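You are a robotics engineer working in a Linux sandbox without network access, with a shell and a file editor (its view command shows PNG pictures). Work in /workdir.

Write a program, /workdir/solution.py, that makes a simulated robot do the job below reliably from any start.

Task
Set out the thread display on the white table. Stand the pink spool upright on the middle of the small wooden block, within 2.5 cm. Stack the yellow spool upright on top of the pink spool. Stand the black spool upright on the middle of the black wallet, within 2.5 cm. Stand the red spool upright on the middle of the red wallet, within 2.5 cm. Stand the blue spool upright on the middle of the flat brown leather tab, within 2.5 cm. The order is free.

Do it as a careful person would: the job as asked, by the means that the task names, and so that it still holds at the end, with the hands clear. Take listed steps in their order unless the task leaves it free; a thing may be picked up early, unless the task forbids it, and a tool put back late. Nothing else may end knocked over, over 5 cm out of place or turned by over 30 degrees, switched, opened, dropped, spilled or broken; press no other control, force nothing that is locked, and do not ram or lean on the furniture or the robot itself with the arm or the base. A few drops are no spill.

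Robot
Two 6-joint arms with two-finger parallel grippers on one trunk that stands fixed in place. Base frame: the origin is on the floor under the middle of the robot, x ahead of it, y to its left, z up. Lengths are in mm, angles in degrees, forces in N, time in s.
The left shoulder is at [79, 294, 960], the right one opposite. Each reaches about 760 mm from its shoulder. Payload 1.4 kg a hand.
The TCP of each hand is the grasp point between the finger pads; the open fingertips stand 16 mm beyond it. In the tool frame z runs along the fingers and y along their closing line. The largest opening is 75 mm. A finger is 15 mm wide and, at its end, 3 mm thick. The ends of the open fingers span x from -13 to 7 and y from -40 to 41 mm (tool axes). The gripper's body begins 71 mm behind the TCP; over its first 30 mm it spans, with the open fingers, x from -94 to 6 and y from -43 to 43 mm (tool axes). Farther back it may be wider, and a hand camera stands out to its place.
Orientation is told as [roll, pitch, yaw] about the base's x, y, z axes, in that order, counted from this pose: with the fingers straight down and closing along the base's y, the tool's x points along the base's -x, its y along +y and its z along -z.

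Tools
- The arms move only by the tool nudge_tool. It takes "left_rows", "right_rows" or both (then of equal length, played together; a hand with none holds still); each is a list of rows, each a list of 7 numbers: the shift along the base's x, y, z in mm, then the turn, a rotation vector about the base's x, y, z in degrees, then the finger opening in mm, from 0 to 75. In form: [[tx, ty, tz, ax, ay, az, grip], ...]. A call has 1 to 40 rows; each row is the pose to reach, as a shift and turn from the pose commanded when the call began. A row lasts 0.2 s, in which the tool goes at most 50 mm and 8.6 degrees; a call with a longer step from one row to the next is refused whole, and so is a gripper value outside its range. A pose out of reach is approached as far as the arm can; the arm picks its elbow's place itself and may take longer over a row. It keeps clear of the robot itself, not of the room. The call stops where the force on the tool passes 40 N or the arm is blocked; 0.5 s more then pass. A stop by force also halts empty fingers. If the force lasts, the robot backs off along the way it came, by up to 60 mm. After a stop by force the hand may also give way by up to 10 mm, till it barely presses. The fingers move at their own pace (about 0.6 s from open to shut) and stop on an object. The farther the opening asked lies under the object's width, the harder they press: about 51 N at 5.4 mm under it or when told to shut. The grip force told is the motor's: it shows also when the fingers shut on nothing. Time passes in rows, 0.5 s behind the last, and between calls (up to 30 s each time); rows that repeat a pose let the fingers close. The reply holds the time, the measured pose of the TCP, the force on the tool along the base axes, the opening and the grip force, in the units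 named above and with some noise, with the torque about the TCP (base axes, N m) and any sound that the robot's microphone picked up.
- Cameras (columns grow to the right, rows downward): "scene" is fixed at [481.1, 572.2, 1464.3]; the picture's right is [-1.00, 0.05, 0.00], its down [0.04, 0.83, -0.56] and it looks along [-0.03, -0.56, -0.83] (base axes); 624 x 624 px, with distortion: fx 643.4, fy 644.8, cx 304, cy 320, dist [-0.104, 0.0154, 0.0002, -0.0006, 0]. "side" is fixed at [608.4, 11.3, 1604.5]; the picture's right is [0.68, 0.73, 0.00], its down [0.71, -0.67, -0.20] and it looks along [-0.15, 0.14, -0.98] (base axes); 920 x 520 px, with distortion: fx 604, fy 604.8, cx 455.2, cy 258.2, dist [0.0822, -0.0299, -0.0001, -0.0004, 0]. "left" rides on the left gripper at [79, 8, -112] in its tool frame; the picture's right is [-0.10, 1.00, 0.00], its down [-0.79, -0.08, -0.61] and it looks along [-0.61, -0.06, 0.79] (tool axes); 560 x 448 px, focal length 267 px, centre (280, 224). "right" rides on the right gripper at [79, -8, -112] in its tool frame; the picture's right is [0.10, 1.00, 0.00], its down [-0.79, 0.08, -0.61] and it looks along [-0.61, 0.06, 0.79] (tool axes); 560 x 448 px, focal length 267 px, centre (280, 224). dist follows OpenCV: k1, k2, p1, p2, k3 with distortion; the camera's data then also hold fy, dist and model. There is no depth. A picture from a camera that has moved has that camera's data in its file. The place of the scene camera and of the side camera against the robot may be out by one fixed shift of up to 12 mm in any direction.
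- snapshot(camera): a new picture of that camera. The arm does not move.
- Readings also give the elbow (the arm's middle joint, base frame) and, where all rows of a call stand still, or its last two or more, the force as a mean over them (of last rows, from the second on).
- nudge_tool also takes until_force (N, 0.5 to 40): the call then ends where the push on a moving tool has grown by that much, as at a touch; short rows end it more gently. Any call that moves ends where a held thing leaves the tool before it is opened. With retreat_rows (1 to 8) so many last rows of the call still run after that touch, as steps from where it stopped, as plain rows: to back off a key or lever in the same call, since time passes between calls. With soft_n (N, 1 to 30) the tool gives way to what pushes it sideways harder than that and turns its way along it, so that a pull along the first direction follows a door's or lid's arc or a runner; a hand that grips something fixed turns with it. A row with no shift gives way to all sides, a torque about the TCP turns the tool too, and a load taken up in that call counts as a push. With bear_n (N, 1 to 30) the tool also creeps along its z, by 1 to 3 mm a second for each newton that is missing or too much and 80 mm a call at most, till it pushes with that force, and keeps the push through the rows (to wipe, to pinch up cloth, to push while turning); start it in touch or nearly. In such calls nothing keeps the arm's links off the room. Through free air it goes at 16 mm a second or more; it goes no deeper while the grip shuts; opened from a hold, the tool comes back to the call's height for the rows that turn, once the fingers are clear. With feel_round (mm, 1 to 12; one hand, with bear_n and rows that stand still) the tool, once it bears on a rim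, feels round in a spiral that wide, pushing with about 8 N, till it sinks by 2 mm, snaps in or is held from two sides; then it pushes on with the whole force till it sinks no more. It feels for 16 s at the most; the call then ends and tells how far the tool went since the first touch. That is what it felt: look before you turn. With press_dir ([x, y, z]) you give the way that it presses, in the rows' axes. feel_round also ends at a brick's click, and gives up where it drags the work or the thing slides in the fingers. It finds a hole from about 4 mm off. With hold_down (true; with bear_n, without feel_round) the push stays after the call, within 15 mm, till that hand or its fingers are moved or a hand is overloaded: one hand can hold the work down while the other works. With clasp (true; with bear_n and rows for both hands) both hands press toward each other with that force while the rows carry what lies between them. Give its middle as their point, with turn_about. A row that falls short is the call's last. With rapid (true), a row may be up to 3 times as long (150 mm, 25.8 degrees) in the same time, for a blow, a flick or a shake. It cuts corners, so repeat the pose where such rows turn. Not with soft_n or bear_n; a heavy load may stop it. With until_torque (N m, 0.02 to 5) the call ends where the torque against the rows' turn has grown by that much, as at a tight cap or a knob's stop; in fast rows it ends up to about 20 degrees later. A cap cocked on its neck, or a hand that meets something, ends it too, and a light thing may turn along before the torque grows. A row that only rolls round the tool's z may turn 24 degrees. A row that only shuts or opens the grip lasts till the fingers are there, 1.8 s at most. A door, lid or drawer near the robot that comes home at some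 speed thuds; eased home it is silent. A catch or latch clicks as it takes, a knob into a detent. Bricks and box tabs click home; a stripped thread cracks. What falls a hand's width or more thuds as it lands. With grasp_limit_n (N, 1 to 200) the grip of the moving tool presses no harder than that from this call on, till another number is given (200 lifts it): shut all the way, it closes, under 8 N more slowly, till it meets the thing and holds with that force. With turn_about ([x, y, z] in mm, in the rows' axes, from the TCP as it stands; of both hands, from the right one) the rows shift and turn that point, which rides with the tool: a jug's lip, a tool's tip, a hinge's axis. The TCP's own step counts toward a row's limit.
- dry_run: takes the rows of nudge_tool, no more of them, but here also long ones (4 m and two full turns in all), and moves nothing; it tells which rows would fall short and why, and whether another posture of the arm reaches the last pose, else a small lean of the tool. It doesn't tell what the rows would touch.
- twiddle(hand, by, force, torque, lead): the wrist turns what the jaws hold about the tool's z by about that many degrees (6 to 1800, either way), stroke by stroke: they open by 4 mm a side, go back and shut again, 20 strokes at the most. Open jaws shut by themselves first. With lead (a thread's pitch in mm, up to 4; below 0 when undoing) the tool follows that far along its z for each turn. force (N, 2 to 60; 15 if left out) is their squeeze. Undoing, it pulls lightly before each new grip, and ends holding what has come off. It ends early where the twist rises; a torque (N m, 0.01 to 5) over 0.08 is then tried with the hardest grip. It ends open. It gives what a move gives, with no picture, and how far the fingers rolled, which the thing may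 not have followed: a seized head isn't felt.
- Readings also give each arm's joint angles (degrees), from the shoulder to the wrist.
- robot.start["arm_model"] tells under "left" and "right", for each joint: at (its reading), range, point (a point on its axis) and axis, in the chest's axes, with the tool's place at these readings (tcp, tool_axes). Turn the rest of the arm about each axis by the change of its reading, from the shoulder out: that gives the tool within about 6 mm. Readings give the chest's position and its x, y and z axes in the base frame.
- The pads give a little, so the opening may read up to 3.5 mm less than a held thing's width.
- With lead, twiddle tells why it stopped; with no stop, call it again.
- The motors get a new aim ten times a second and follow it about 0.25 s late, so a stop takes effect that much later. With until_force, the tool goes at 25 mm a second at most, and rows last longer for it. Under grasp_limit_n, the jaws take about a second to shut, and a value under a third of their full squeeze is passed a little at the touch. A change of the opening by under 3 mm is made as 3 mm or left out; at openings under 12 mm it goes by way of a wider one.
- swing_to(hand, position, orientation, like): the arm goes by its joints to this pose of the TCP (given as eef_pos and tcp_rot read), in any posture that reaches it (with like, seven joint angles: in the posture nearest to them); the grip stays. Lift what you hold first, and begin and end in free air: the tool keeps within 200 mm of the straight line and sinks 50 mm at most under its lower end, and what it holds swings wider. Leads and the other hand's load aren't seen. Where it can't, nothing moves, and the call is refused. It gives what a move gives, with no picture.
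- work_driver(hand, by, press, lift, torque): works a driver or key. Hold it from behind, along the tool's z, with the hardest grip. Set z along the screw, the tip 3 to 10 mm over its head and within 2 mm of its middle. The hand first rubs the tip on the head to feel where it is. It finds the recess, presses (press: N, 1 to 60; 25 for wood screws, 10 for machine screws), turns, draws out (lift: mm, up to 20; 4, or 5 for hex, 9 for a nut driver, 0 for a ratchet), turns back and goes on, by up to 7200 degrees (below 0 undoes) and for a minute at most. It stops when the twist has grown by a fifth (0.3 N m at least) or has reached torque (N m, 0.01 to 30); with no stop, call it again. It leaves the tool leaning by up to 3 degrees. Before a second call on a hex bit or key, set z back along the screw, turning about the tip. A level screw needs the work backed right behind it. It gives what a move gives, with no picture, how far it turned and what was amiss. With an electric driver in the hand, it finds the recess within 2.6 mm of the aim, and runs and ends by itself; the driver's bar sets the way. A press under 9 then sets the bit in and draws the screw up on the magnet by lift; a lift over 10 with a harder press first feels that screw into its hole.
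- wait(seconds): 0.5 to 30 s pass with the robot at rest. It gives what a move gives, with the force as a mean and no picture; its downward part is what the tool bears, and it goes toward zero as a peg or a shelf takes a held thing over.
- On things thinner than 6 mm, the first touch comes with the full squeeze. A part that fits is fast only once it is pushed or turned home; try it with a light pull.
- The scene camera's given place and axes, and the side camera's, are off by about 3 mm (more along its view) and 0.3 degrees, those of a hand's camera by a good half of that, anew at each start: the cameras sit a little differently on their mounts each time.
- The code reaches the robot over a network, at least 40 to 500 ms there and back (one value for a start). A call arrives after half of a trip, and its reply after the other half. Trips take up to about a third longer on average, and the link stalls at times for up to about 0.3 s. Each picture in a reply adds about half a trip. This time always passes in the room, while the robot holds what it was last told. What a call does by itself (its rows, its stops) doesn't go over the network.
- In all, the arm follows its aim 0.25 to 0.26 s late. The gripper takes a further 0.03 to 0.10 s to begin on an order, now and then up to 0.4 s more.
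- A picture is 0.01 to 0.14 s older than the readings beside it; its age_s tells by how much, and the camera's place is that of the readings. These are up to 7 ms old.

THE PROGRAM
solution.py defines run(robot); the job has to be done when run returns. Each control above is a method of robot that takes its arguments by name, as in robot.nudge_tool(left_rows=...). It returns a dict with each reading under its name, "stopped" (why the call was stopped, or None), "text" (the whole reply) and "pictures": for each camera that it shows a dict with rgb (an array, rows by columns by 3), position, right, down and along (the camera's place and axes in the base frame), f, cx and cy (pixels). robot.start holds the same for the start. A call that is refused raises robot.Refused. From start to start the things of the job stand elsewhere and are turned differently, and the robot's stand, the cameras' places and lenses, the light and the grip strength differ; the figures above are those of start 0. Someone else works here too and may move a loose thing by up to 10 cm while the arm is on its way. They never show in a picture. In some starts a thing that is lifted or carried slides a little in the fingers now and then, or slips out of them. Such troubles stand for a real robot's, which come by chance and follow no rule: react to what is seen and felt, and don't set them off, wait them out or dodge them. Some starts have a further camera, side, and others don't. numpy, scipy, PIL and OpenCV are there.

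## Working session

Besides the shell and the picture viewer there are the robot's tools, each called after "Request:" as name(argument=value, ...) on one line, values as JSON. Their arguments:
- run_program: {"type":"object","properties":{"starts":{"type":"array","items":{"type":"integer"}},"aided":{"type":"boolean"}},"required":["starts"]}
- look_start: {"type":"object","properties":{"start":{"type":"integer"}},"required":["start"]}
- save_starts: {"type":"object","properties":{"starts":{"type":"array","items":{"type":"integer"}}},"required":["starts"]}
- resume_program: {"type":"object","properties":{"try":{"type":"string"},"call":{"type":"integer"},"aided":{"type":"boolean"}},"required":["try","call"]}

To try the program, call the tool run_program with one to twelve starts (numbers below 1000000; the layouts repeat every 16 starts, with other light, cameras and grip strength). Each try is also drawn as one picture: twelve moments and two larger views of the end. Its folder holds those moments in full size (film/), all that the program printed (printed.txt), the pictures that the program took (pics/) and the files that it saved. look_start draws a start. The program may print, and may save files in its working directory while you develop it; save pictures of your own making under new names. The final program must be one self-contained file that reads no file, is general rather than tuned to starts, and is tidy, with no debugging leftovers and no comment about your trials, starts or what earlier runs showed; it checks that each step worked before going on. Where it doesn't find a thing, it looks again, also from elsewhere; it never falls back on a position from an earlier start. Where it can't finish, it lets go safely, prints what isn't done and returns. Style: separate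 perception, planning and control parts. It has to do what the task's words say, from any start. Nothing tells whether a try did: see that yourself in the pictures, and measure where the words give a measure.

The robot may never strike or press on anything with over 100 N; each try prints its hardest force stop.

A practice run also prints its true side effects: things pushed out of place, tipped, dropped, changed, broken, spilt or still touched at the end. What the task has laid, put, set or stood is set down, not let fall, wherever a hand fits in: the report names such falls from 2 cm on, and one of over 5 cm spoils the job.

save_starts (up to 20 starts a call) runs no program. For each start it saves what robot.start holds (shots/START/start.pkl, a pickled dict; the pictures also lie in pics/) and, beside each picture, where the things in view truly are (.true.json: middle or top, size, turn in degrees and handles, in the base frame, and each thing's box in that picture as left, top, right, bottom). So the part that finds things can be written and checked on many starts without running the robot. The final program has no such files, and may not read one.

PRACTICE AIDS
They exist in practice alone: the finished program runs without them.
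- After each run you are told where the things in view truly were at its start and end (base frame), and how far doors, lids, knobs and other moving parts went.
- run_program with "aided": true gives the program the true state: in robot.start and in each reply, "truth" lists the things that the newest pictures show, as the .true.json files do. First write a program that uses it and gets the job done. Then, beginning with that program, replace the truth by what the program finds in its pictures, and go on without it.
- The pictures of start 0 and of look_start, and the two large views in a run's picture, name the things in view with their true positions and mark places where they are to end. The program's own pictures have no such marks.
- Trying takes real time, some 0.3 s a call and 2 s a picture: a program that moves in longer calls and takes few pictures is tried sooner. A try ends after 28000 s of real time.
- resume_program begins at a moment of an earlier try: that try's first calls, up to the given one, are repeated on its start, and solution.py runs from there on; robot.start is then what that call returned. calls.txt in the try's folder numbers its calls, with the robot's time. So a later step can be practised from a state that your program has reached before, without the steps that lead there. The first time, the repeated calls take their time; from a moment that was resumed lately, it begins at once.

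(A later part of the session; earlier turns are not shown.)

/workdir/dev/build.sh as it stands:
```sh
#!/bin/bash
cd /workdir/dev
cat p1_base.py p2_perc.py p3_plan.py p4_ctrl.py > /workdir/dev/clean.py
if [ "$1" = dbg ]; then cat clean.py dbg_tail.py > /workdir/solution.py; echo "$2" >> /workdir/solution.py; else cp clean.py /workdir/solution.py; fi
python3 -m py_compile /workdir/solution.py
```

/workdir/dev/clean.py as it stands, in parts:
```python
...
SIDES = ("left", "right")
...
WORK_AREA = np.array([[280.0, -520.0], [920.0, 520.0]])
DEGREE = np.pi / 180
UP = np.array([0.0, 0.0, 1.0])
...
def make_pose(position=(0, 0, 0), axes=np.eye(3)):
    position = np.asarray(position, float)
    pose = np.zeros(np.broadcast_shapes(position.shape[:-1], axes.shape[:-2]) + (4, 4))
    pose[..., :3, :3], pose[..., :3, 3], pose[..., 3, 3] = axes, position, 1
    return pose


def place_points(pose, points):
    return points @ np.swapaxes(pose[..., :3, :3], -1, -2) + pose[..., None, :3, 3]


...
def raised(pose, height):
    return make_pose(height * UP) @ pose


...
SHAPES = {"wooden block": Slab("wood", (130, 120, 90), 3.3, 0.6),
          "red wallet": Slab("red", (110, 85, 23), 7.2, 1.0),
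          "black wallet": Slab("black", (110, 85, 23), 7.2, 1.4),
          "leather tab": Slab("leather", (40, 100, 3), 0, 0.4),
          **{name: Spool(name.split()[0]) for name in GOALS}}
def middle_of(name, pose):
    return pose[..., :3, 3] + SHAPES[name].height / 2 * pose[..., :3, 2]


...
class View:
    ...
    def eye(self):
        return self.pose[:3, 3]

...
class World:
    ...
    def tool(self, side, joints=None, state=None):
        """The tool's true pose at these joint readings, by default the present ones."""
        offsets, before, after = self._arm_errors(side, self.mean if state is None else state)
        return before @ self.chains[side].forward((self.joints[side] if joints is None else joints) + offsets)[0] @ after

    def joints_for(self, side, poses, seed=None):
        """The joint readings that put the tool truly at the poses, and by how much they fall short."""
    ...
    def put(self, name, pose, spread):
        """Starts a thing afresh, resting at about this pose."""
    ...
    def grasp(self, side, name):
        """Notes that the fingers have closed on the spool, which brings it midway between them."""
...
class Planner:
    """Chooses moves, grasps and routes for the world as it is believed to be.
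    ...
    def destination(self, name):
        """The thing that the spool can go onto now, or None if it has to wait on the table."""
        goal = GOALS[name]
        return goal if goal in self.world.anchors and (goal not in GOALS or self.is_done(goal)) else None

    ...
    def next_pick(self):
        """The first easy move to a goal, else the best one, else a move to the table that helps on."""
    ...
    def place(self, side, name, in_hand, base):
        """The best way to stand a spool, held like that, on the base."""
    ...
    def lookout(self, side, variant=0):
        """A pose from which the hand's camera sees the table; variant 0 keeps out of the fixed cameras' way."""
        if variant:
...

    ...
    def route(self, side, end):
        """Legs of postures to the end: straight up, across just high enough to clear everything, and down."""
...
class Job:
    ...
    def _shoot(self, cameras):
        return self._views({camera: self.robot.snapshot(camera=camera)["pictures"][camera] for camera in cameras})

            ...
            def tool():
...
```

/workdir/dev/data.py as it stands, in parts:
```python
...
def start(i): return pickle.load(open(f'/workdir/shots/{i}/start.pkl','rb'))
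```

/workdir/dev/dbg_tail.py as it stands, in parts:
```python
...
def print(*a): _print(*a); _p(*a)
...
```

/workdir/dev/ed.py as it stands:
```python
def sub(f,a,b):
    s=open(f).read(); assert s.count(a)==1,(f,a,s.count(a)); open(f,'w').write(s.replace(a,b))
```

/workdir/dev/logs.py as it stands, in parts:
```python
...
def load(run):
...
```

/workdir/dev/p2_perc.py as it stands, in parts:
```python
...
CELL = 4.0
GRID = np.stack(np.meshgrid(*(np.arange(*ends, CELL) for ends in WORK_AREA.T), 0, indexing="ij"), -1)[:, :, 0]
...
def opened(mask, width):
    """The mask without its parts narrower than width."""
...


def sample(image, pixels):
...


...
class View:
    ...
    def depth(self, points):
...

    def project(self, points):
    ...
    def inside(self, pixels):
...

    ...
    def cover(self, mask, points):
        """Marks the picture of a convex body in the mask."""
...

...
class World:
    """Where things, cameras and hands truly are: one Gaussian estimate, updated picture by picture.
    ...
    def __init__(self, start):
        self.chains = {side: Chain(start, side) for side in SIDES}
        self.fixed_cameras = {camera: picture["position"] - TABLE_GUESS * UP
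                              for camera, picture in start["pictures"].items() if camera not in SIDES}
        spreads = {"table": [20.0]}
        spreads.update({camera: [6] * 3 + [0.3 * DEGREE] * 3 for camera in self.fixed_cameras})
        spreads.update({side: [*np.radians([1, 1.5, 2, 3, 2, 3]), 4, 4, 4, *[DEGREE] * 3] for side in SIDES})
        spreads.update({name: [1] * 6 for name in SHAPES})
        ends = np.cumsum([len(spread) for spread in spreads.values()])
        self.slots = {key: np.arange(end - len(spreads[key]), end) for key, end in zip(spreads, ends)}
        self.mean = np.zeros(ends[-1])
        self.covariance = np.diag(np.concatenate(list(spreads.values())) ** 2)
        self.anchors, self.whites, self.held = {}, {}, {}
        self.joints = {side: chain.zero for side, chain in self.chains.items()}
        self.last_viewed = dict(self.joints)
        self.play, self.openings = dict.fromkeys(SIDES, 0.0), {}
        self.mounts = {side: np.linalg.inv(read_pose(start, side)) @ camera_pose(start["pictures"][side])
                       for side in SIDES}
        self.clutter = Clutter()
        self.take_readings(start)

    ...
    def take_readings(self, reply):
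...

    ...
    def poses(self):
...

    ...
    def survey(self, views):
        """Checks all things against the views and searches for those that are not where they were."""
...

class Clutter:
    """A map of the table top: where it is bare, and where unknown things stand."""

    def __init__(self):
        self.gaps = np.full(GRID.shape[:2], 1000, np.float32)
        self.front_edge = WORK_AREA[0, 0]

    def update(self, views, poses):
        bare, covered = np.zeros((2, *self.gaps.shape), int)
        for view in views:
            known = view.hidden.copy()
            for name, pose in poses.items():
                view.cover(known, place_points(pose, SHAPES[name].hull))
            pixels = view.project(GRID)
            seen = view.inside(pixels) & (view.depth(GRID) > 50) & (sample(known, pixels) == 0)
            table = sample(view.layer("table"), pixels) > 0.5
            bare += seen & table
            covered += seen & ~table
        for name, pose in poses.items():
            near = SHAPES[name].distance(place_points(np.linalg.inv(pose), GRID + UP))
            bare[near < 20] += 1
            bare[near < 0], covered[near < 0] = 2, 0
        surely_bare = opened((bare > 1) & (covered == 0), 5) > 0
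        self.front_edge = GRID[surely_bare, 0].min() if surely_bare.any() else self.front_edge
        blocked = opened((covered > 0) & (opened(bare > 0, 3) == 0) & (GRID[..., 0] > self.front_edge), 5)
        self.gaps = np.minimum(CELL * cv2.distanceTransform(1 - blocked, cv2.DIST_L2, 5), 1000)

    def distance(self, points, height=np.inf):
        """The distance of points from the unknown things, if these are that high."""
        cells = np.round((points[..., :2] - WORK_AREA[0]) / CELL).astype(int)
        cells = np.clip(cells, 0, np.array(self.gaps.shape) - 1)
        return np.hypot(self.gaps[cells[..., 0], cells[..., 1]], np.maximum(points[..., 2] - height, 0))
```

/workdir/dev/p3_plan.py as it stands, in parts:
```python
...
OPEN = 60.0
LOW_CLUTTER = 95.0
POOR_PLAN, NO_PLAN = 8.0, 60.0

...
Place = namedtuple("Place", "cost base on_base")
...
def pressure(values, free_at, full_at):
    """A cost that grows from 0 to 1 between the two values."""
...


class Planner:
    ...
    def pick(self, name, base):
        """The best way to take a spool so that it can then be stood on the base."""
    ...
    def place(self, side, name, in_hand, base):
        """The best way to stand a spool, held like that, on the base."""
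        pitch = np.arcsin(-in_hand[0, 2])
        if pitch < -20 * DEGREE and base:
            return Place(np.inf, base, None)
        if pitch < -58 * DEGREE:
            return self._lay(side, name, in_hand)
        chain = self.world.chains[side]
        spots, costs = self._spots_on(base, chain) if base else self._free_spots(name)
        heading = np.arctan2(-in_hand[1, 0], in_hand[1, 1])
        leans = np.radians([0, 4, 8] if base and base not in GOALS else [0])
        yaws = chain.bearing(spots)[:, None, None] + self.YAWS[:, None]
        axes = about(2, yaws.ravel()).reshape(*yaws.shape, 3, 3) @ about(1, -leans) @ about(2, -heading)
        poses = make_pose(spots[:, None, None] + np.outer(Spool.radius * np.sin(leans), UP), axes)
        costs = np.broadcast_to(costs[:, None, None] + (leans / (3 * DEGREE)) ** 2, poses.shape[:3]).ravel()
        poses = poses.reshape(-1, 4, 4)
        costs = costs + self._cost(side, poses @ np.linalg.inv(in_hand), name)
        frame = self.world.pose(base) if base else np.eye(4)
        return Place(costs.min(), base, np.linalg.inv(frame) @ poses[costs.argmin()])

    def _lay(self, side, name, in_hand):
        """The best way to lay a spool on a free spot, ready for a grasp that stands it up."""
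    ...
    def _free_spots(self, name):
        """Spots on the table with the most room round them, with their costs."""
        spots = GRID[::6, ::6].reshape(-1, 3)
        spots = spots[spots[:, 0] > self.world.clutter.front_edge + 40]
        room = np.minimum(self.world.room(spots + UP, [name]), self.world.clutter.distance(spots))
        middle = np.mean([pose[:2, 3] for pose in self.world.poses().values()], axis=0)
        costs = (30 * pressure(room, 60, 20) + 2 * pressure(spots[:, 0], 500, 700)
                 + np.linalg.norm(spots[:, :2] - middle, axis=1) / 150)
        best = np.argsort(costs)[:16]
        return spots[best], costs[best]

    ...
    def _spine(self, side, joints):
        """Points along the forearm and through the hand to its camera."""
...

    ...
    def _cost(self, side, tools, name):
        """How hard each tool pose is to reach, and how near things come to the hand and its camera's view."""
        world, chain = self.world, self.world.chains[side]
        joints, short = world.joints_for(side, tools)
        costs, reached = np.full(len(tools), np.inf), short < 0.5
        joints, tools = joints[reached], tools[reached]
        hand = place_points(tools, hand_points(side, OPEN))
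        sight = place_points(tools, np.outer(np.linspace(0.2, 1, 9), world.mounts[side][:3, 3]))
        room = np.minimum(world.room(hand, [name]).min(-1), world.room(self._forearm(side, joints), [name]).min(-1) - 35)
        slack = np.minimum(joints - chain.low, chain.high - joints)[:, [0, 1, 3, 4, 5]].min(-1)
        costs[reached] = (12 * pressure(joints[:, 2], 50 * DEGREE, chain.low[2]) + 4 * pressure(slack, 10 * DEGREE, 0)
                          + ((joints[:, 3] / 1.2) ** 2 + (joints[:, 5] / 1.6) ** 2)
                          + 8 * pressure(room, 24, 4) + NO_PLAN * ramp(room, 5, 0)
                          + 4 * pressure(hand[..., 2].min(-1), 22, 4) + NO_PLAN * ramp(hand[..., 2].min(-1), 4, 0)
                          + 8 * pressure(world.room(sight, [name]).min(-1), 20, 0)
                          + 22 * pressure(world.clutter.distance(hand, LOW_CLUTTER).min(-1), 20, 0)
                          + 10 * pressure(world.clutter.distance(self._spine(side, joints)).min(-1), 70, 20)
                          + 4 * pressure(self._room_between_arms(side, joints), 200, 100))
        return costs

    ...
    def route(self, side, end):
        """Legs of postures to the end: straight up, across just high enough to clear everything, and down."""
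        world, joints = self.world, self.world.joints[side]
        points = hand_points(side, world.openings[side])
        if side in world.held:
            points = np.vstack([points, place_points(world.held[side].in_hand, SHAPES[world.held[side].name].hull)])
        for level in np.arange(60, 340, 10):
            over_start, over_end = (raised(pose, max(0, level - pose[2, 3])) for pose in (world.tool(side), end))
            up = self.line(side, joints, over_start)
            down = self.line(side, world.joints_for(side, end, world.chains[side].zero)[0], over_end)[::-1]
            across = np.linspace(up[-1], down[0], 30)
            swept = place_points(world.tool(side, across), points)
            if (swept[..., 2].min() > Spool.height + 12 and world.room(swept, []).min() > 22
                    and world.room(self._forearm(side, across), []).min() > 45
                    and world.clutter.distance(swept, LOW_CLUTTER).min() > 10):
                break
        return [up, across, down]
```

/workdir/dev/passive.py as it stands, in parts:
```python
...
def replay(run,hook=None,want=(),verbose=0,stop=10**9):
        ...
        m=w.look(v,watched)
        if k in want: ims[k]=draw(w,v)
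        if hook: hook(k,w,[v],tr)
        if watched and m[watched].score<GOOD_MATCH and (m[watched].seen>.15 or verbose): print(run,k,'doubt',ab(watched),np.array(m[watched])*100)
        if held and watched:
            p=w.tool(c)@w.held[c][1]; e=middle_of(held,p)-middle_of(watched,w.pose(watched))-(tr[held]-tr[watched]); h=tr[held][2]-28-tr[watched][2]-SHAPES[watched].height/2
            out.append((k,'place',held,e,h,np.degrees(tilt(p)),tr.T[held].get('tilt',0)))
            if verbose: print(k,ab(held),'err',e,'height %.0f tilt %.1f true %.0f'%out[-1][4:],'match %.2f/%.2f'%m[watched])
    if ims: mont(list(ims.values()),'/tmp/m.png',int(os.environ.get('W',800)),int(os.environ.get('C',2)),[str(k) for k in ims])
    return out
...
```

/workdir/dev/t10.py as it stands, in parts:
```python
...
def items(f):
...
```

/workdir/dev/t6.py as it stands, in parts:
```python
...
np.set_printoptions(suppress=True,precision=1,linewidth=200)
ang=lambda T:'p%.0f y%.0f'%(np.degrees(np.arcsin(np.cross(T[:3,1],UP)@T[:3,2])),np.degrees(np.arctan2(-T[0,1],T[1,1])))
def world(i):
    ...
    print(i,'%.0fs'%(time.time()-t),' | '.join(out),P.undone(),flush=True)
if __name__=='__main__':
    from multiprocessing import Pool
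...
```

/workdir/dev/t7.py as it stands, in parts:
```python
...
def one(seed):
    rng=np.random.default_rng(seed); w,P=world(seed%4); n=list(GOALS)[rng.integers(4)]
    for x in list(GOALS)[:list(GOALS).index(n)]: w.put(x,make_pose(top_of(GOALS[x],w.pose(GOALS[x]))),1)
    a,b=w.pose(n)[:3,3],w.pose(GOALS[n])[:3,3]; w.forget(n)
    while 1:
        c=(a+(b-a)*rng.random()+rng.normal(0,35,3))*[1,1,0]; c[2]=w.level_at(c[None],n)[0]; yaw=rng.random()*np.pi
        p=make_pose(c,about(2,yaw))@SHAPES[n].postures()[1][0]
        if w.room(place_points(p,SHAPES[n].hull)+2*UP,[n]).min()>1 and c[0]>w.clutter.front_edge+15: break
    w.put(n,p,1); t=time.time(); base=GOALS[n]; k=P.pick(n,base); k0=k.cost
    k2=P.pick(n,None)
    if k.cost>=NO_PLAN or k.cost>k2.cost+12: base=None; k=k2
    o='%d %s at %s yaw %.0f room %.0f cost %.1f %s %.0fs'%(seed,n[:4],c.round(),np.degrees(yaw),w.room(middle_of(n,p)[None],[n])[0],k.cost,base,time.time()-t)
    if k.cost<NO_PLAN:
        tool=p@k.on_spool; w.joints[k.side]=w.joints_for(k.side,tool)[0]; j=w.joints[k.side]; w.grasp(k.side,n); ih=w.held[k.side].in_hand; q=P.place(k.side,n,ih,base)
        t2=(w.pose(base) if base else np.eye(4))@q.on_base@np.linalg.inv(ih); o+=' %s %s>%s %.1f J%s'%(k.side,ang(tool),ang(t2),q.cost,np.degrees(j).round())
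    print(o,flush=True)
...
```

```bash
cd /workdir/dev && export OMP_NUM_THREADS=1 && python3 - <<'E'
from ed import sub
s=open('p2_perc.py').read(); i=s.index('class Clutter:')
s=s[:i]+'''class Clutter:
    """A map of the unknown things on the table, in layers: what no camera sees the bare top through."""

    FLOORS = np.array([0.0, 95, 150, 220])

    def __init__(self):
        self.gaps = np.full((*GRID.shape[:2], len(self.FLOORS)), 1000, np.float32)
        self.front_edge = WORK_AREA[0, 0]

    def update(self, views, poses):
        spots = GRID[:, :, None] + np.outer(self.FLOORS, UP)
        bare, covered = np.zeros((2, *self.gaps.shape), int)
        for view in views:
            known = view.hidden.copy()
            for name, pose in poses.items():
                view.cover(known, place_points(pose, SHAPES[name].hull))
            pixels = view.project(spots)
            hidden, table = (sample(image, pixels.reshape(len(GRID), -1, 2)).reshape(bare.shape)
                             for image in (known, view.layer("table")))
            seen = view.inside(pixels) & (view.depth(spots) > 50) & (hidden == 0)
            bare += seen & (table > 0.5)
            covered += seen & (table <= 0.5)
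        for name, pose in poses.items():
            near = SHAPES[name].distance(place_points(np.linalg.inv(pose), GRID + UP))
            bare[near < 20] += 1
            bare[near < 0], covered[near < 0] = 2, 0
        surely_bare = opened((bare[..., 0] > 1) & (covered[..., 0] == 0), 5) > 0
        self.front_edge = GRID[surely_bare, 0].min() if surely_bare.any() else self.front_edge
        blocked = (covered[..., 0] > 0) & (GRID[..., 0] > self.front_edge)
        for layer in range(len(self.FLOORS)):
            blocked = opened(blocked & (opened(bare[..., layer] > 0, 3) == 0), 5)
            self.gaps[..., layer] = np.minimum(CELL * cv2.distanceTransform(1 - blocked, cv2.DIST_L2, 5), 1000)

    def distance(self, points):
        cells = np.round((points[..., :2] - WORK_AREA[0]) / CELL).astype(int)
        cells = np.clip(cells, 0, np.array(GRID.shape[:2]) - 1)
        above = np.maximum(points[..., 2:] - np.append(self.FLOORS[1:], np.inf), 0)
        return np.hypot(self.gaps[cells[..., 0], cells[..., 1]], above).min(-1)
'''
open('p2_perc.py','w').write(s)
sub('p3_plan.py','LOW_CLUTTER = 95.0\n','')
sub('p3_plan.py','(swept, LOW_CLUTTER)','(swept)')
sub('p3_plan.py','(hand, LOW_CLUTTER)','(hand)')
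sub('p3_plan.py','''                          + 10 * pressure(world.clutter.distance(self._spine(side, joints)).min(-1), 70, 20)
''','')
E
./build.sh; cat > t13.py <<'E'
# layered clutter maps from the first two surveys of logged runs
import sys,logs,numpy as np
exec(open('clean.py').read())
def one(a):
    run,drop=a; log=logs.load(run); st=log[0][2]
    if drop: st={**st,'pictures':{c:p for c,p in st['pictures'].items() if c!='side'}}
    w=World(st); w.survey([w.view(c,p) for c,p in sorted(st['pictures'].items(),key=lambda x:x[0] in SIDES)]); vs=[]
    for k,a,r in log[1:]:
        if k=='snapshot':
            c=a['camera']
            if c in st['pictures']: vs.append(w.view(c,r['pictures'][c]))
            if c=='right': break
        else: w.take_readings(r)
    w.survey(vs); h=(w.clutter.gaps==0).sum(-1)
    im=np.array([[255,255,255],[150,255,150],[255,255,0],[255,150,0],[255,0,0]],np.uint8)[h]
    for n,p in w.poses().items(): im[SHAPES[n].distance(place_points(np.linalg.inv(p),GRID*[1,1,0]+middle_of(n,p)*UP))<0]=(0,0,200)
    im=cv2.resize(im[::-1,::-1].copy(),None,fx=1.5,fy=1.5,interpolation=0); cv2.putText(im,run+' noside'*drop,(3,230),0,.4,(0,0,0)); return np.pad(im,((2,2),(2,2),(0,0)))
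if __name__=='__main__':
    from multiprocessing import Pool
    from PIL import Image
    cv2.setNumThreads(1)
    with Pool(2) as p: ims=p.map(one,[(r,d) for r in sys.argv[1:] for d in (0,1)],1)
    Image.fromarray(np.vstack([np.hstack(ims[i:i+4]) for i in range(0,len(ims),4)])).save('/tmp/m.png')
E
python3 t13.py 015_start32 015_start33 015_start36 015_start38 015_start40 015_start45 015_start47 018_start60
```

```text
(no output)
```

View /tmp/m.png

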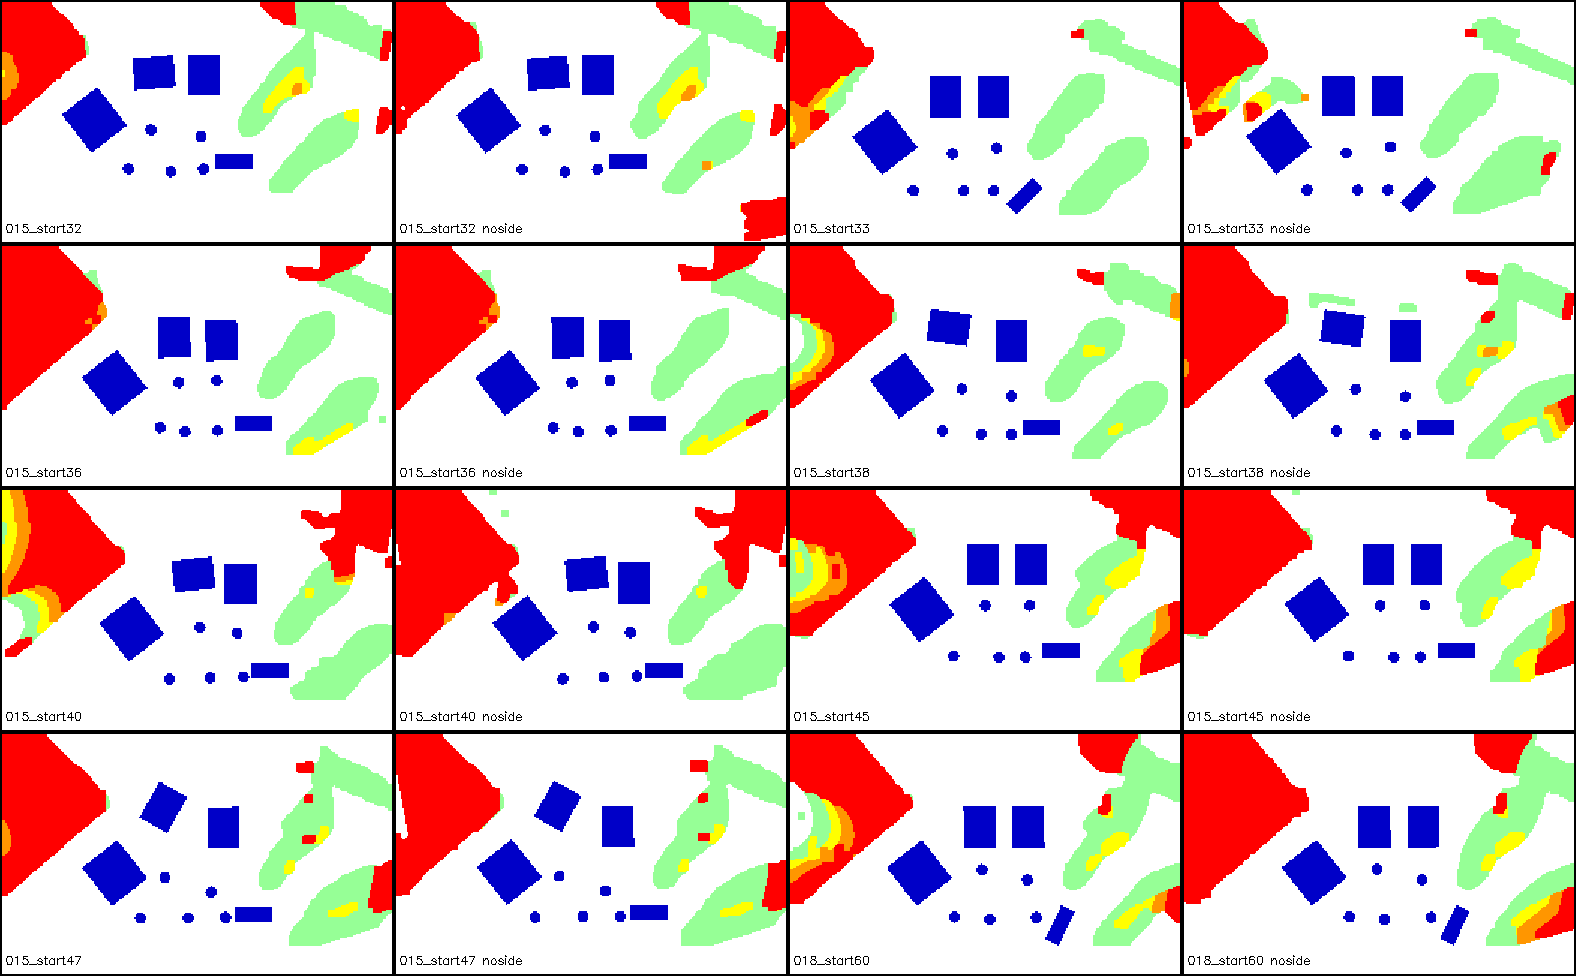

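```bash
cd /workdir/dev && export OMP_NUM_THREADS=1 && cat > t14.py <<'E'
# plans and route heights with the layered map against the flat one, after the first two surveys of logged runs
import sys,logs,numpy as np,copy,pickle,os
exec(open('clean.py').read())
ang=lambda T:'p%.0f y%.0f'%(np.degrees(np.arcsin(np.cross(T[:3,1],UP)@T[:3,2])),np.degrees(np.arctan2(-T[0,1],T[1,1])))
def world(run,drop):
    log=logs.load(run); st=log[0][2]
    if drop: st={**st,'pictures':{c:p for c,p in st['pictures'].items() if c!='side'}}
    w=World(st); f='/tmp/ww_%s_%d.pkl'%(run,drop)
    if os.path.exists(f): w.mean,w.anchors,w.joints,w.clutter.__dict__=pickle.load(open(f,'rb')); return w
    w.survey([w.view(c,p) for c,p in sorted(st['pictures'].items(),key=lambda x:x[0] in SIDES)]); vs=[]
    for k,a,r in log[1:]:
        if k=='snapshot':
            c=a['camera']
            if c in st['pictures']: vs.append(w.view(c,r['pictures'][c]))
            if c=='right': break
        else: w.take_readings(r)
    w.survey(vs); pickle.dump((w.mean,w.anchors,w.joints,w.clutter.__dict__),open(f,'wb')); return w
def plan(w):
    P=Planner(w); out=[]; w.openings=dict.fromkeys(SIDES,60.)
    def go(s,pose):
        r=P.route(s,pose); h=w.tool(s,r[1])[:,2,3].min(); w.joints[s]=r[2][-1]; return h
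    for k in range(7):
        p=P.next_pick()
        if p is None: break
        s=p.side; tool=w.pose(p.name)@p.on_spool; h1=go(s,raised(tool,75)); go(s,tool); w.grasp(s,p.name); ih=w.held[s].in_hand; w.openings[s]=28.; go(s,raised(tool,12))
        q=P.place(s,p.name,ih,P.destination(p.name)); sp=(w.pose(q.base) if q.base else np.eye(4))@q.on_base;t2=sp@np.linalg.inv(ih)
        h2=go(s,raised(t2,38)); w.held.pop(s); w.put(p.name,make_pose(sp[:3,3]),1); w.openings[s]=60.; w.joints[s]=w.joints_for(s,raised(t2,55))[0]; h3=go(s,P.lookout(s))
        out.append('%s %s %.1f/%.1f %s>%s h%.0f %.0f %.0f'%(p.name[:4],s[0],p.cost-q.cost,q.cost,ang(tool),ang(t2),h1,h2,h3))
    return out
def one(a):
    w=world(*a); v=copy.deepcopy(w); v.clutter.gaps[...,1:]=1000
    A,B=plan(v),plan(w); print(a,*['\n    %s  =>  %s'%x for x in zip(A,B) if x[0]!=x[1]],flush=True)
if __name__=='__main__':
    from multiprocessing import Pool
    cv2.setNumThreads(1)
    with Pool(2) as p: p.map(one,[(r,d) for r in sys.argv[1:] for d in (0,1)],1)
E
time python3 t14.py 015_start32 015_start33 015_start34 015_start35 015_start36 015_start37 015_start38 015_start39 015_start40 015_start45 015_start46 015_start47 018_start60 018_start58 018_start59 017_start57
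```

```text
('015_start32', 1)
('015_start32', 0)
('015_start33', 0)
('015_start33', 1) 
    pink l 0.1/0.1 p30 y-9>p30 y-4 h113 140 183  =>  pink l 0.3/0.1 p38 y15>p38 y-4 h113 140 183 
    yell l 0.1/0.1 p30 y-34>p30 y-4 h113 120 239  =>  yell l 0.2/0.0 p38 y-18>p38 y-4 h113 120 239
('015_start34', 0)
('015_start34', 1)
('015_start35', 1)
('015_start35', 0)
('015_start36', 0)
('015_start36', 1)
('015_start37', 1) 
    pink l 0.5/0.6 p14 y-6>p14 y-9 h113 140 183  =>  pink r 3.9/2.3 p60 y112>p64 y46 h119 166 190 
    yell l 0.6/0.0 p38 y-102>p38 y-9 h113 140 239  =>  yell l 0.6/0.0 p38 y-102>p38 y-10 h113 150 240
('015_start37', 0)
('015_start38', 1)
('015_start38', 0)
('015_start39', 1)
('015_start39', 0)
('015_start40', 1) 
    pink l 0.1/0.2 p30 y-33>p30 y-14 h113 140 183  =>  pink l 0.2/0.1 p38 y-17>p38 y-14 h113 140 183
('015_start40', 0)
('015_start45', 1)
('015_start45', 0)
('015_start46', 0)
('015_start46', 1)
('015_start47', 0)
('015_start47', 1)
('018_start60', 0)
('018_start60', 1)
('018_start58', 0)
('018_start58', 1)
('018_start59', 0)
('018_start59', 1) 
    pink l 0.1/0.2 p30 y-18>p30 y-10 h113 140 183  =>  pink l 0.3/0.1 p38 y6>p38 y-10 h113 140 183
('017_start57', 0)
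('017_start57', 1)
real	6m41.020s
user	13m7.679s
sys	0m5.566s
```

```bash
cd /workdir/dev && export OMP_NUM_THREADS=1 && python3 - <<'E'
from ed import sub
sub('p2_perc.py','''(opened(bare[..., layer] > 0, 3) == 0), 5)''','''(opened(bare[..., layer] > 0, 3) == 0), 5 + 4 * layer)''')
E
./build.sh; python3 t13.py 015_start37 015_start33 015_start40 018_start59
```

```text
(no output)
```

View /tmp/m.png

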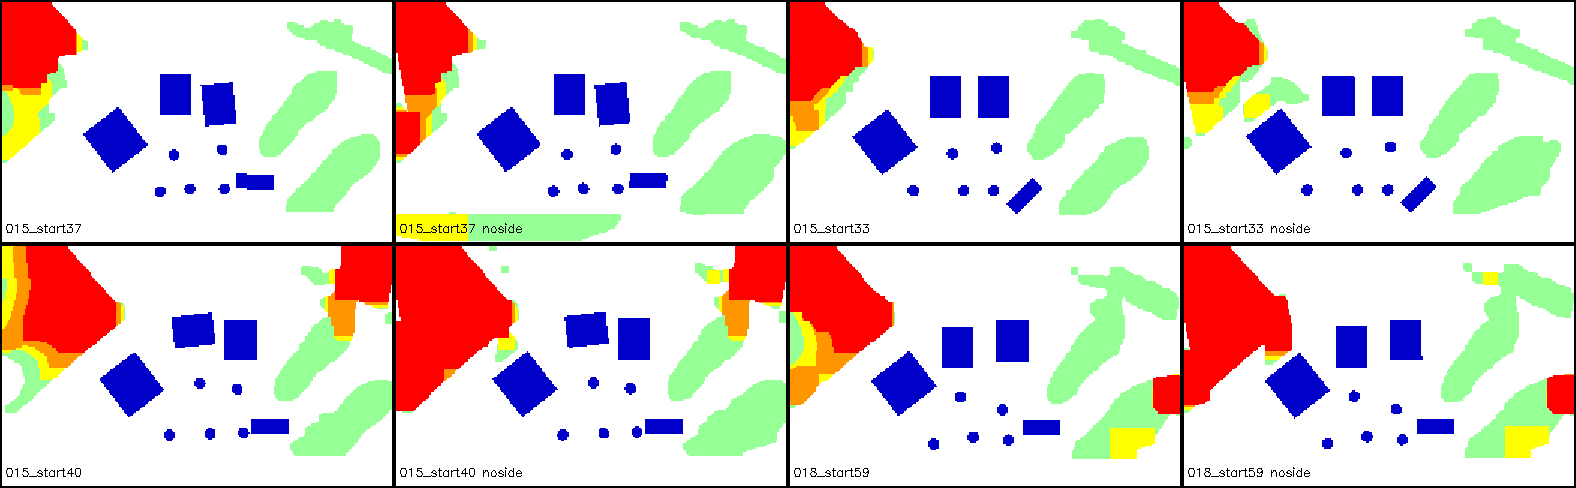

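```bash
cd /workdir/dev && export OMP_NUM_THREADS=1 && python3 - <<'E'
from ed import sub
sub('p2_perc.py','''        surely_bare = opened((bare[..., 0] > 1) & (covered[..., 0] == 0), 5) > 0
        self.front_edge = GRID[surely_bare, 0].min() if surely_bare.any() else self.front_edge
''','''        on_top = (bare[..., 0] > covered[..., 0]).mean(1) > 0.3
        self.front_edge = GRID[on_top.argmax(), 0, 0]
''')
E
./build.sh; cat > t15.py <<'E'
import sys,numpy as np,data
exec(open('clean.py').read())
def one(a):
    i,drop=a; st=data.start(i)
    if drop: st={**st,'pictures':{c:p for c,p in st['pictures'].items() if c!='side'}}
    w=World(st); w.survey([w.view(c,p) for c,p in sorted(st['pictures'].items(),key=lambda x:x[0] in SIDES)])
    return w.clutter.front_edge, round(min(p[0,3] for p in w.poses().values())), len(w.anchors)
if __name__=='__main__':
    from multiprocessing import Pool
    cv2.setNumThreads(1)
    with Pool(2) as p: r=p.map(one,[(i,d) for i in range(16) for d in (0,1)],1)
    for i in range(16): print(i,r[2*i:2*i+2])
E
python3 t15.py; sed -i "s/    for n,p in w.poses().items(): im/    im[int((w.clutter.front_edge-280)\/4)]=0\n&/" t13.py; python3 t13.py 015_start37 015_start33 015_start40 018_start59 015_start32 015_start36 015_start45 015_start47
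```

```text
0 [(np.float64(408.0), 466, 9), (np.float64(408.0), 467, 9)]
1 [(np.float64(356.0), 405, 9), (np.float64(352.0), 403, 9)]
2 [(np.float64(356.0), 411, 9), (np.float64(356.0), 413, 9)]
3 [(np.float64(364.0), 417, 9), (np.float64(360.0), 417, 9)]
4 [(np.float64(360.0), 422, 9), (np.float64(364.0), 425, 9)]
5 [(np.float64(360.0), 416, 9), (np.float64(360.0), 416, 9)]
6 [(np.float64(352.0), 414, 9), (np.float64(352.0), 415, 9)]
7 [(np.float64(356.0), 420, 9), (np.float64(360.0), 422, 9)]
8 [(np.float64(348.0), 405, 9), (np.float64(344.0), 404, 9)]
9 [(np.float64(360.0), 431, 9), (np.float64(360.0), 431, 9)]
10 [(np.float64(360.0), 422, 9), (np.float64(360.0), 423, 9)]
11 [(np.float64(356.0), 392, 9), (np.float64(356.0), 393, 9)]
12 [(np.float64(348.0), 402, 9), (np.float64(348.0), 401, 9)]
13 [(np.float64(396.0), 466, 9), (np.float64(400.0), 467, 9)]
14 [(np.float64(364.0), 407, 9), (np.float64(360.0), 408, 9)]
15 [(np.float64(352.0), 425, 9), (np.float64(352.0), 424, 9)]
```

View /tmp/m.png

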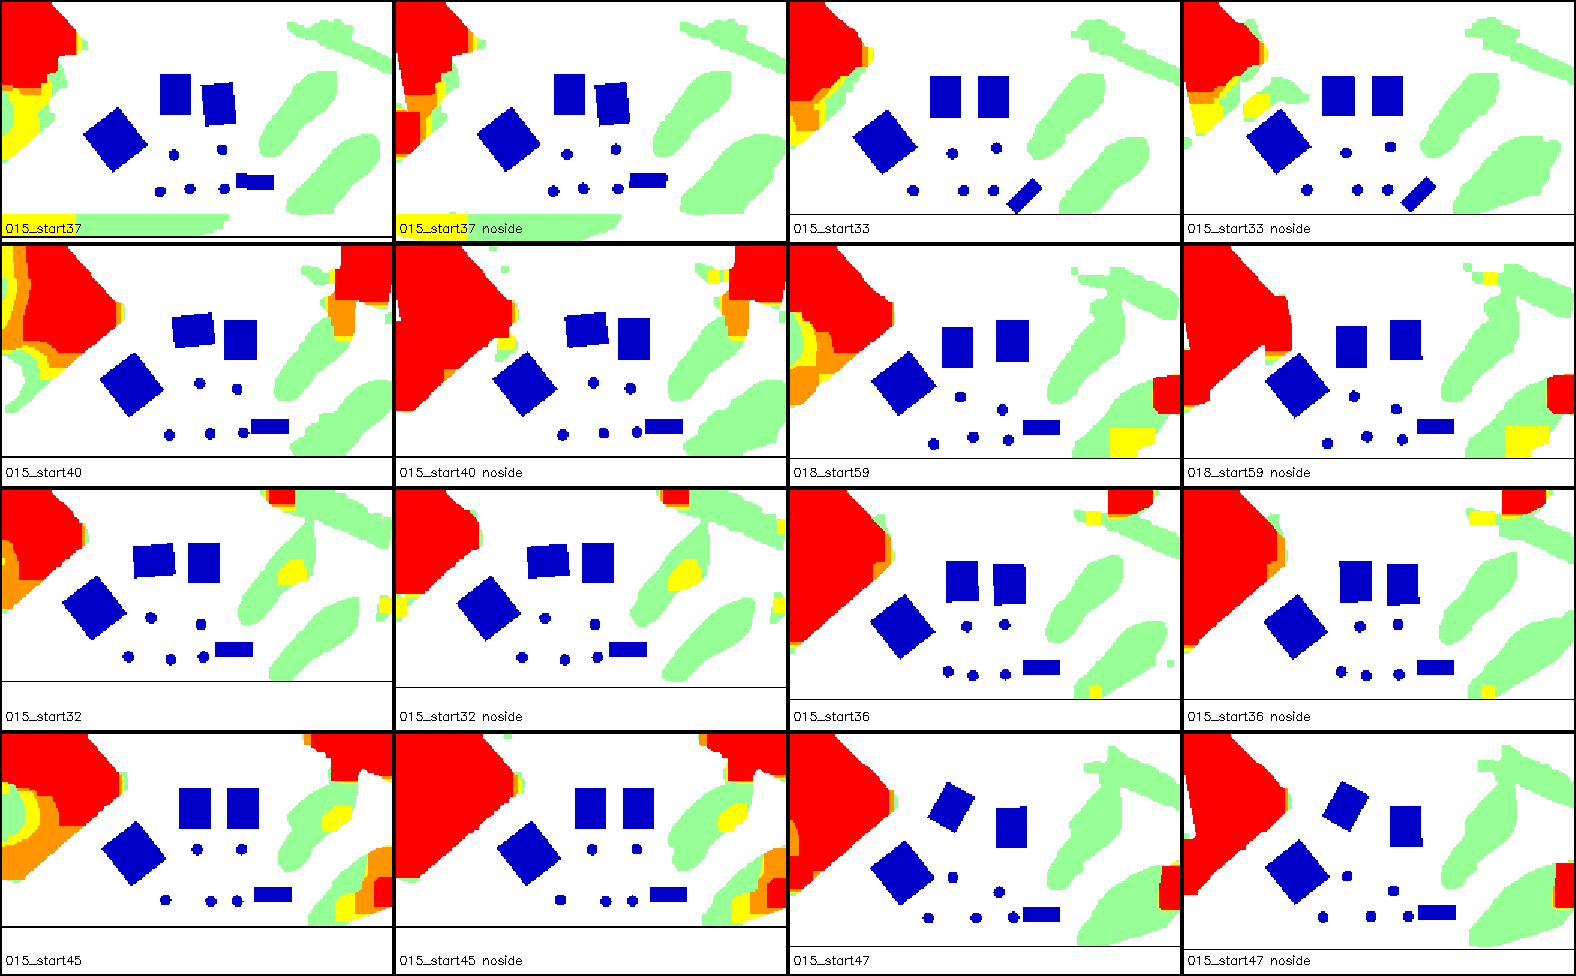

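```bash
cd /workdir/dev && export OMP_NUM_THREADS=1 && python3 - <<'E'
from ed import sub
sub('p2_perc.py','''        on_top = (bare[..., 0] > covered[..., 0]).mean(1) > 0.3
        self.front_edge = GRID[on_top.argmax(), 0, 0]
''','''        self.nearest_thing = min([self.nearest_thing, *(pose[0, 3] for pose in poses.values())])
        off_top = ((bare[..., 0] <= covered[..., 0]).mean(1) > 0.45) & (GRID[:, 0, 0] < self.nearest_thing - 15)
        self.front_edge = GRID[off_top, 0, 0].max(initial=self.nearest_thing - 75)
''')
sub('p2_perc.py','''        self.front_edge = WORK_AREA[0, 0]
''','''        self.front_edge = self.nearest_thing = WORK_AREA[1, 0]
''')
E
./build.sh; python3 t13.py 015_start37 015_start33 015_start40 018_start59 015_start32 015_start36 015_start45 015_start47
```

```text
(no output)
```

View /tmp/m.png

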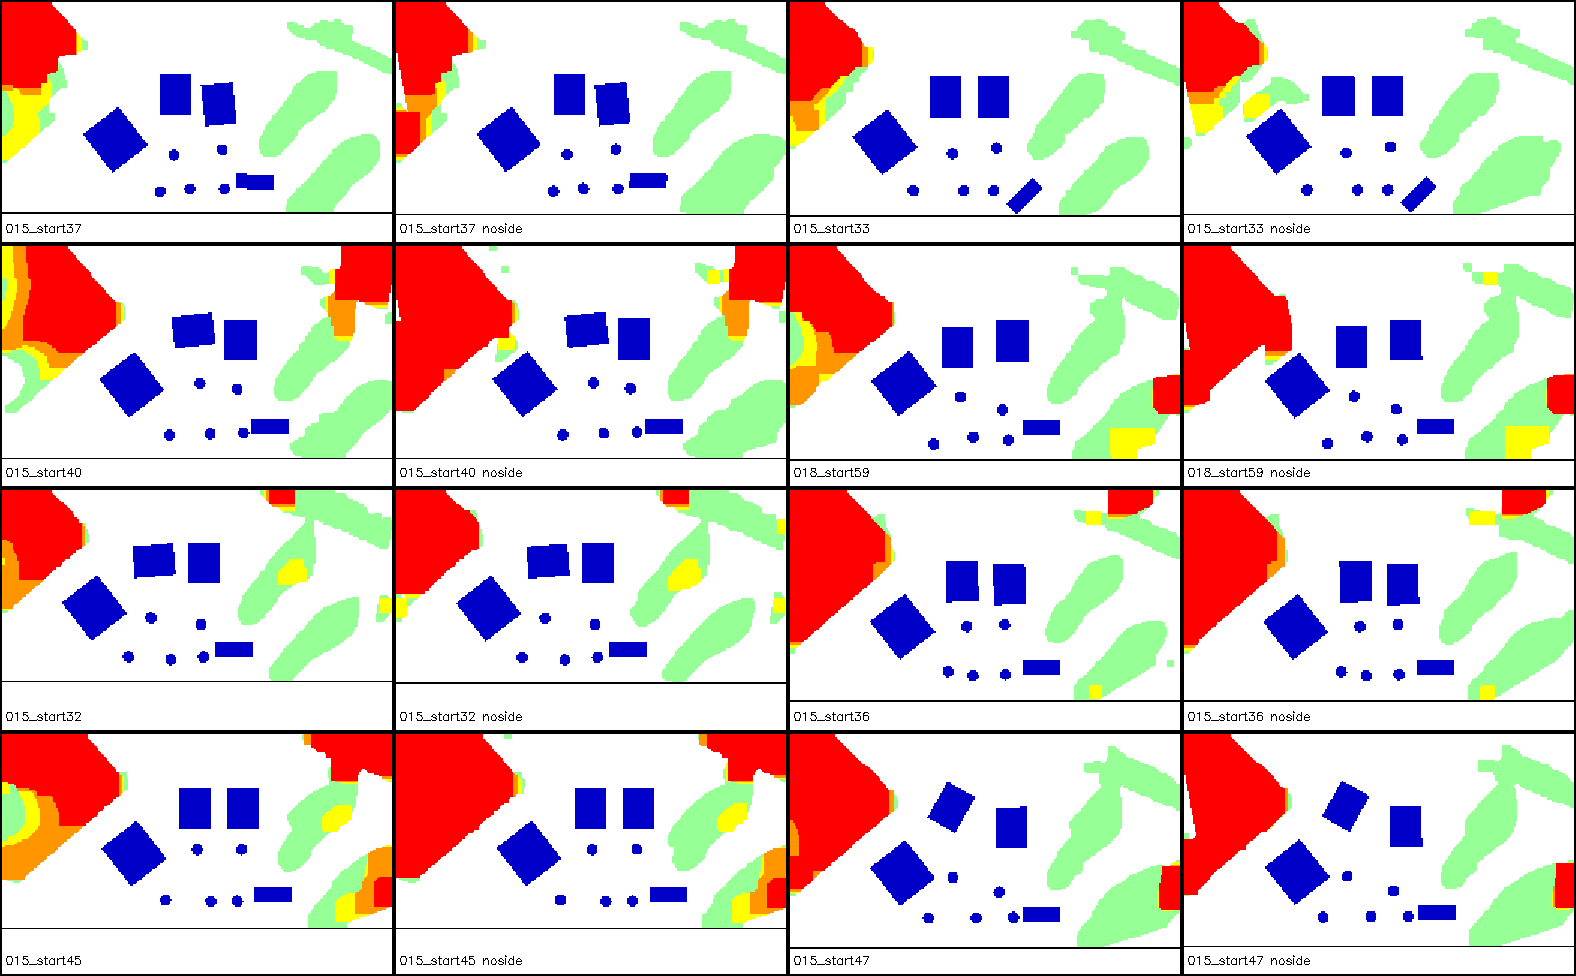

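```bash
cd /workdir/dev && export OMP_NUM_THREADS=1 && python3 - <<'E'
from ed import sub
sub('p3_plan.py','''        """The best way to stand a spool, held like that, on the base."""
        pitch = np.arcsin(-in_hand[0, 2])
        if pitch < -20 * DEGREE and base:
            return Place(np.inf, base, None)
        if pitch < -58 * DEGREE:
            return self._lay(side, name, in_hand)
        chain = self.world.chains[side]
''','''        """The best way to stand a spool, held like that, on the base; a backward hold serves only the table."""
        pitch = np.arcsin(-in_hand[0, 2])
        if pitch < -58 * DEGREE:
            return self._lay(side, name, in_hand)
        chain, base = self.world.chains[side], base if pitch > -20 * DEGREE else None
''')
sub('p3_plan.py','''        costs = (30 * pressure(room, 60, 20) + 2''','''        costs = (POOR_PLAN + 30 * pressure(room, 60, 20) + 2''')
s=open('t7.py').read().replace('''    k2=P.pick(n,None)
    if k.cost>=NO_PLAN or k.cost>k2.cost+12: base=None; k=k2
''','''    if k.cost>=NO_PLAN: base=None; k=P.pick(n,None)
''').replace('q=P.place(k.side,n,ih,base)','q=P.place(k.side,n,ih,base); base=q.base').replace("ang(t2),q.cost,np.degrees(j).round())","ang(t2),q.cost,base)")
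open('t7.py','w').write(s)
E
./build.sh; rm /tmp/w[0-9]*.pkl; python3 t6.py 0 1 2 3 4 5 6 7 8 9 10 11 12 13 14 15 | sort -n > /tmp/n2.txt; diff <(sed 's/ [0-9]*s / /' /tmp/n.txt) <(sed 's/ [0-9]*s / /' /tmp/n2.txt); python3 t7.py 40 | sort -n
```

```text
3,4c3,4
< 2 red  r 0.8/0.0 p50 y-24>p50 y12 e54 s0 | blac l 1.0/0.4 p57 y29>p57 y-13 e46 s0 | blue l 0.1/0.0 p38 y-54>p38 y-66 e68 s0 | pink l 0.1/0.1 p30 y-34>p30 y-10 e97 s0 | yell l 0.1/0.1 p30 y-46>p30 y-10 e93 s0 []
< 3 red  r 0.6/0.0 p50 y27>p50 y5 e54 s0 | blac l 0.6/0.0 p50 y5>p50 y-13 e49 s0 | blue l 0.1/0.0 p38 y-37>p38 y-65 e70 s0 | pink l 0.1/0.1 p30 y-27>p30 y-9 e94 s0 | yell l 0.1/0.1 p30 y-37>p30 y-9 e91 s0 []
---
> 2 red  r 0.8/0.0 p50 y-24>p50 y12 e54 s0 | blac l 1.0/0.4 p57 y29>p57 y-13 e46 s0 | blue l 0.1/0.0 p38 y-54>p38 y-66 e68 s0 | pink l 0.1/0.1 p30 y-34>p30 y-10 e96 s0 | yell l 0.1/0.1 p30 y-46>p30 y-10 e93 s0 []
> 3 red  r 0.6/0.0 p50 y27>p50 y5 e54 s0 | blac l 0.6/0.0 p50 y5>p50 y-13 e50 s0 | blue l 0.1/0.0 p38 y-37>p38 y-65 e70 s0 | pink l 0.1/0.1 p30 y-27>p30 y-9 e94 s0 | yell l 0.1/0.1 p30 y-37>p30 y-9 e91 s0 []
0 pink at [531. 203.   0.] yaw 164 room 31 cost 60.4 None 1s
1 blac at [664. 121.  23.] yaw 136 room 15 cost inf None 0s
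2 pink at [449.  63.   0.] yaw 131 room 40 cost 24.3 wooden block 0s left p50 y-49>p-40 y-148 11.5 JNone
3 pink at [470. 123.   0.] yaw 78 room 60 cost 25.4 wooden block 1s right p46 y78>p-44 y-80 32.5 JNone
4 blue at [541. -44.   0.] yaw 68 room 33 cost 30.1 leather tab 1s right p20 y68>p20 y32 34.6 JNone
5 blue at [399. -71.   3.] yaw 69 room 15 cost 17.0 leather tab 1s left p50 y-111>p-40 y-144 10.0 JNone
6 blac at [523.  41.   0.] yaw 59 room 60 cost 19.8 black wallet 1s right p50 y59>p-40 y-81 10.2 JNone
7 pink at [531. 182.  90.] yaw 157 room 15 cost 18.7 wooden block 1s left p50 y-23>p-40 y-155 12.2 JNone
8 blue at [ 445. -117.    0.] yaw 70 room 30 cost 22.8 leather tab 1s left p50 y-110>p-40 y-151 12.4 JNone
9 blac at [503. 120.   0.] yaw 165 room 60 cost 28.1 black wallet 1s left p20 y-15>p20 y-19 22.6 JNone
10 pink at [425. 149.   0.] yaw 24 room 60 cost 14.6 wooden block 2s right p50 y24>p-40 y-83 28.3 JNone
11 red  at [637. -85.  23.] yaw 167 room 15 cost 46.0 red wallet 0s right p50 y-13>p-40 y-80 31.8 JNone
12 blue at [440. -84.   0.] yaw 1 room 35 cost 14.6 leather tab 1s left p50 y1>p-40 y-151 12.4 JNone
13 pink at [563. 264.  90.] yaw 170 room 15 cost 17.1 wooden block 1s left p50 y-10>p-40 y-139 10.8 JNone
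14 red  at [ 532. -186.    0.] yaw 99 room 60 cost 42.9 red wallet 1s right p50 y99>p-40 y-71 13.1 JNone
15 pink at [546. 143.  90.] yaw 141 room 15 cost 18.6 wooden block 1s left p50 y-39>p-40 y-155 12.2 JNone
16 blue at [518. -25.   0.] yaw 4 room 34 cost 22.1 leather tab 1s left p50 y4>p-40 y-151 12.4 JNone
17 blue at [397. -76.   3.] yaw 69 room 15 cost 17.8 leather tab 1s left p50 y-111>p-40 y-144 10.0 JNone
18 pink at [538. 150.  90.] yaw 102 room 15 cost 18.2 wooden block 1s left p50 y-78>p-40 y-148 11.5 JNone
19 blue at [ 457. -163.    3.] yaw 129 room 15 cost 18.3 leather tab 1s left p50 y-51>p-40 y-148 10.5 JNone
20 pink at [582. 227.  90.] yaw 13 room 15 cost 19.9 wooden block 1s left p50 y13>p-40 y-152 13.6 JNone
21 blac at [547. 163.   0.] yaw 177 room 26 cost inf None 0s
22 pink at [405. 117.   0.] yaw 178 room 60 cost 14.9 wooden block 2s right p50 y-2>p-40 y-83 28.3 JNone
23 red  at [ 615. -148.    0.] yaw 154 room 39 cost inf None 0s
24 blac at [598. 104.   0.] yaw 103 room 60 cost inf None 1s
25 blue at [399. -99.   3.] yaw 35 room 15 cost 33.8 leather tab 2s right p20 y35>p20 y34 23.7 JNone
26 pink at [496. 197.  90.] yaw 99 room 15 cost 18.5 wooden block 1s left p50 y-81>p-40 y-148 11.5 JNone
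27 red  at [554. -81.   0.] yaw 73 room 60 cost 50.3 red wallet 1s right p20 y73>p20 y28 23.4 JNone
28 blue at [ 482. -115.    3.] yaw 59 room 15 cost 57.2 leather tab 1s right p20 y59>p20 y32 34.6 JNone
29 pink at [440. 165.   0.] yaw 34 room 60 cost 21.5 wooden block 1s left p50 y34>p-40 y-139 10.8 JNone
30 red  at [561. -90.   0.] yaw 156 room 53 cost 17.3 red wallet 1s right p50 y-24>p-40 y-71 13.1 JNone
31 blue at [ 446. -107.    3.] yaw 7 room 15 cost 18.6 leather tab 1s left p50 y7>p-40 y-148 10.5 JNone
32 pink at [547. 249.  90.] yaw 175 room 15 cost 20.0 wooden block 1s left p50 y-5>p-40 y-152 13.6 JNone
33 pink at [513. 241.  90.] yaw 65 room 15 cost 18.0 wooden block 1s left p50 y65>p-40 y86 15.2 JNone
34 red  at [666. -70.  23.] yaw 164 room 15 cost 21.8 red wallet 0s right p50 y-16>p-40 y-71 13.1 JNone
35 red  at [628. -41.  23.] yaw 0 room 15 cost 18.2 red wallet 1s left p50 y0>p-40 y92 10.5 JNone
36 blac at [629. 103.   0.] yaw 92 room 59 cost inf None 0s
37 red  at [577.   1.   0.] yaw 81 room 37 cost 69.9 None 1s
38 red  at [594. -57.   0.] yaw 94 room 21 cost inf None 1s
39 pink at [501. 144.   0.] yaw 142 room 26 cost inf None 0s
```

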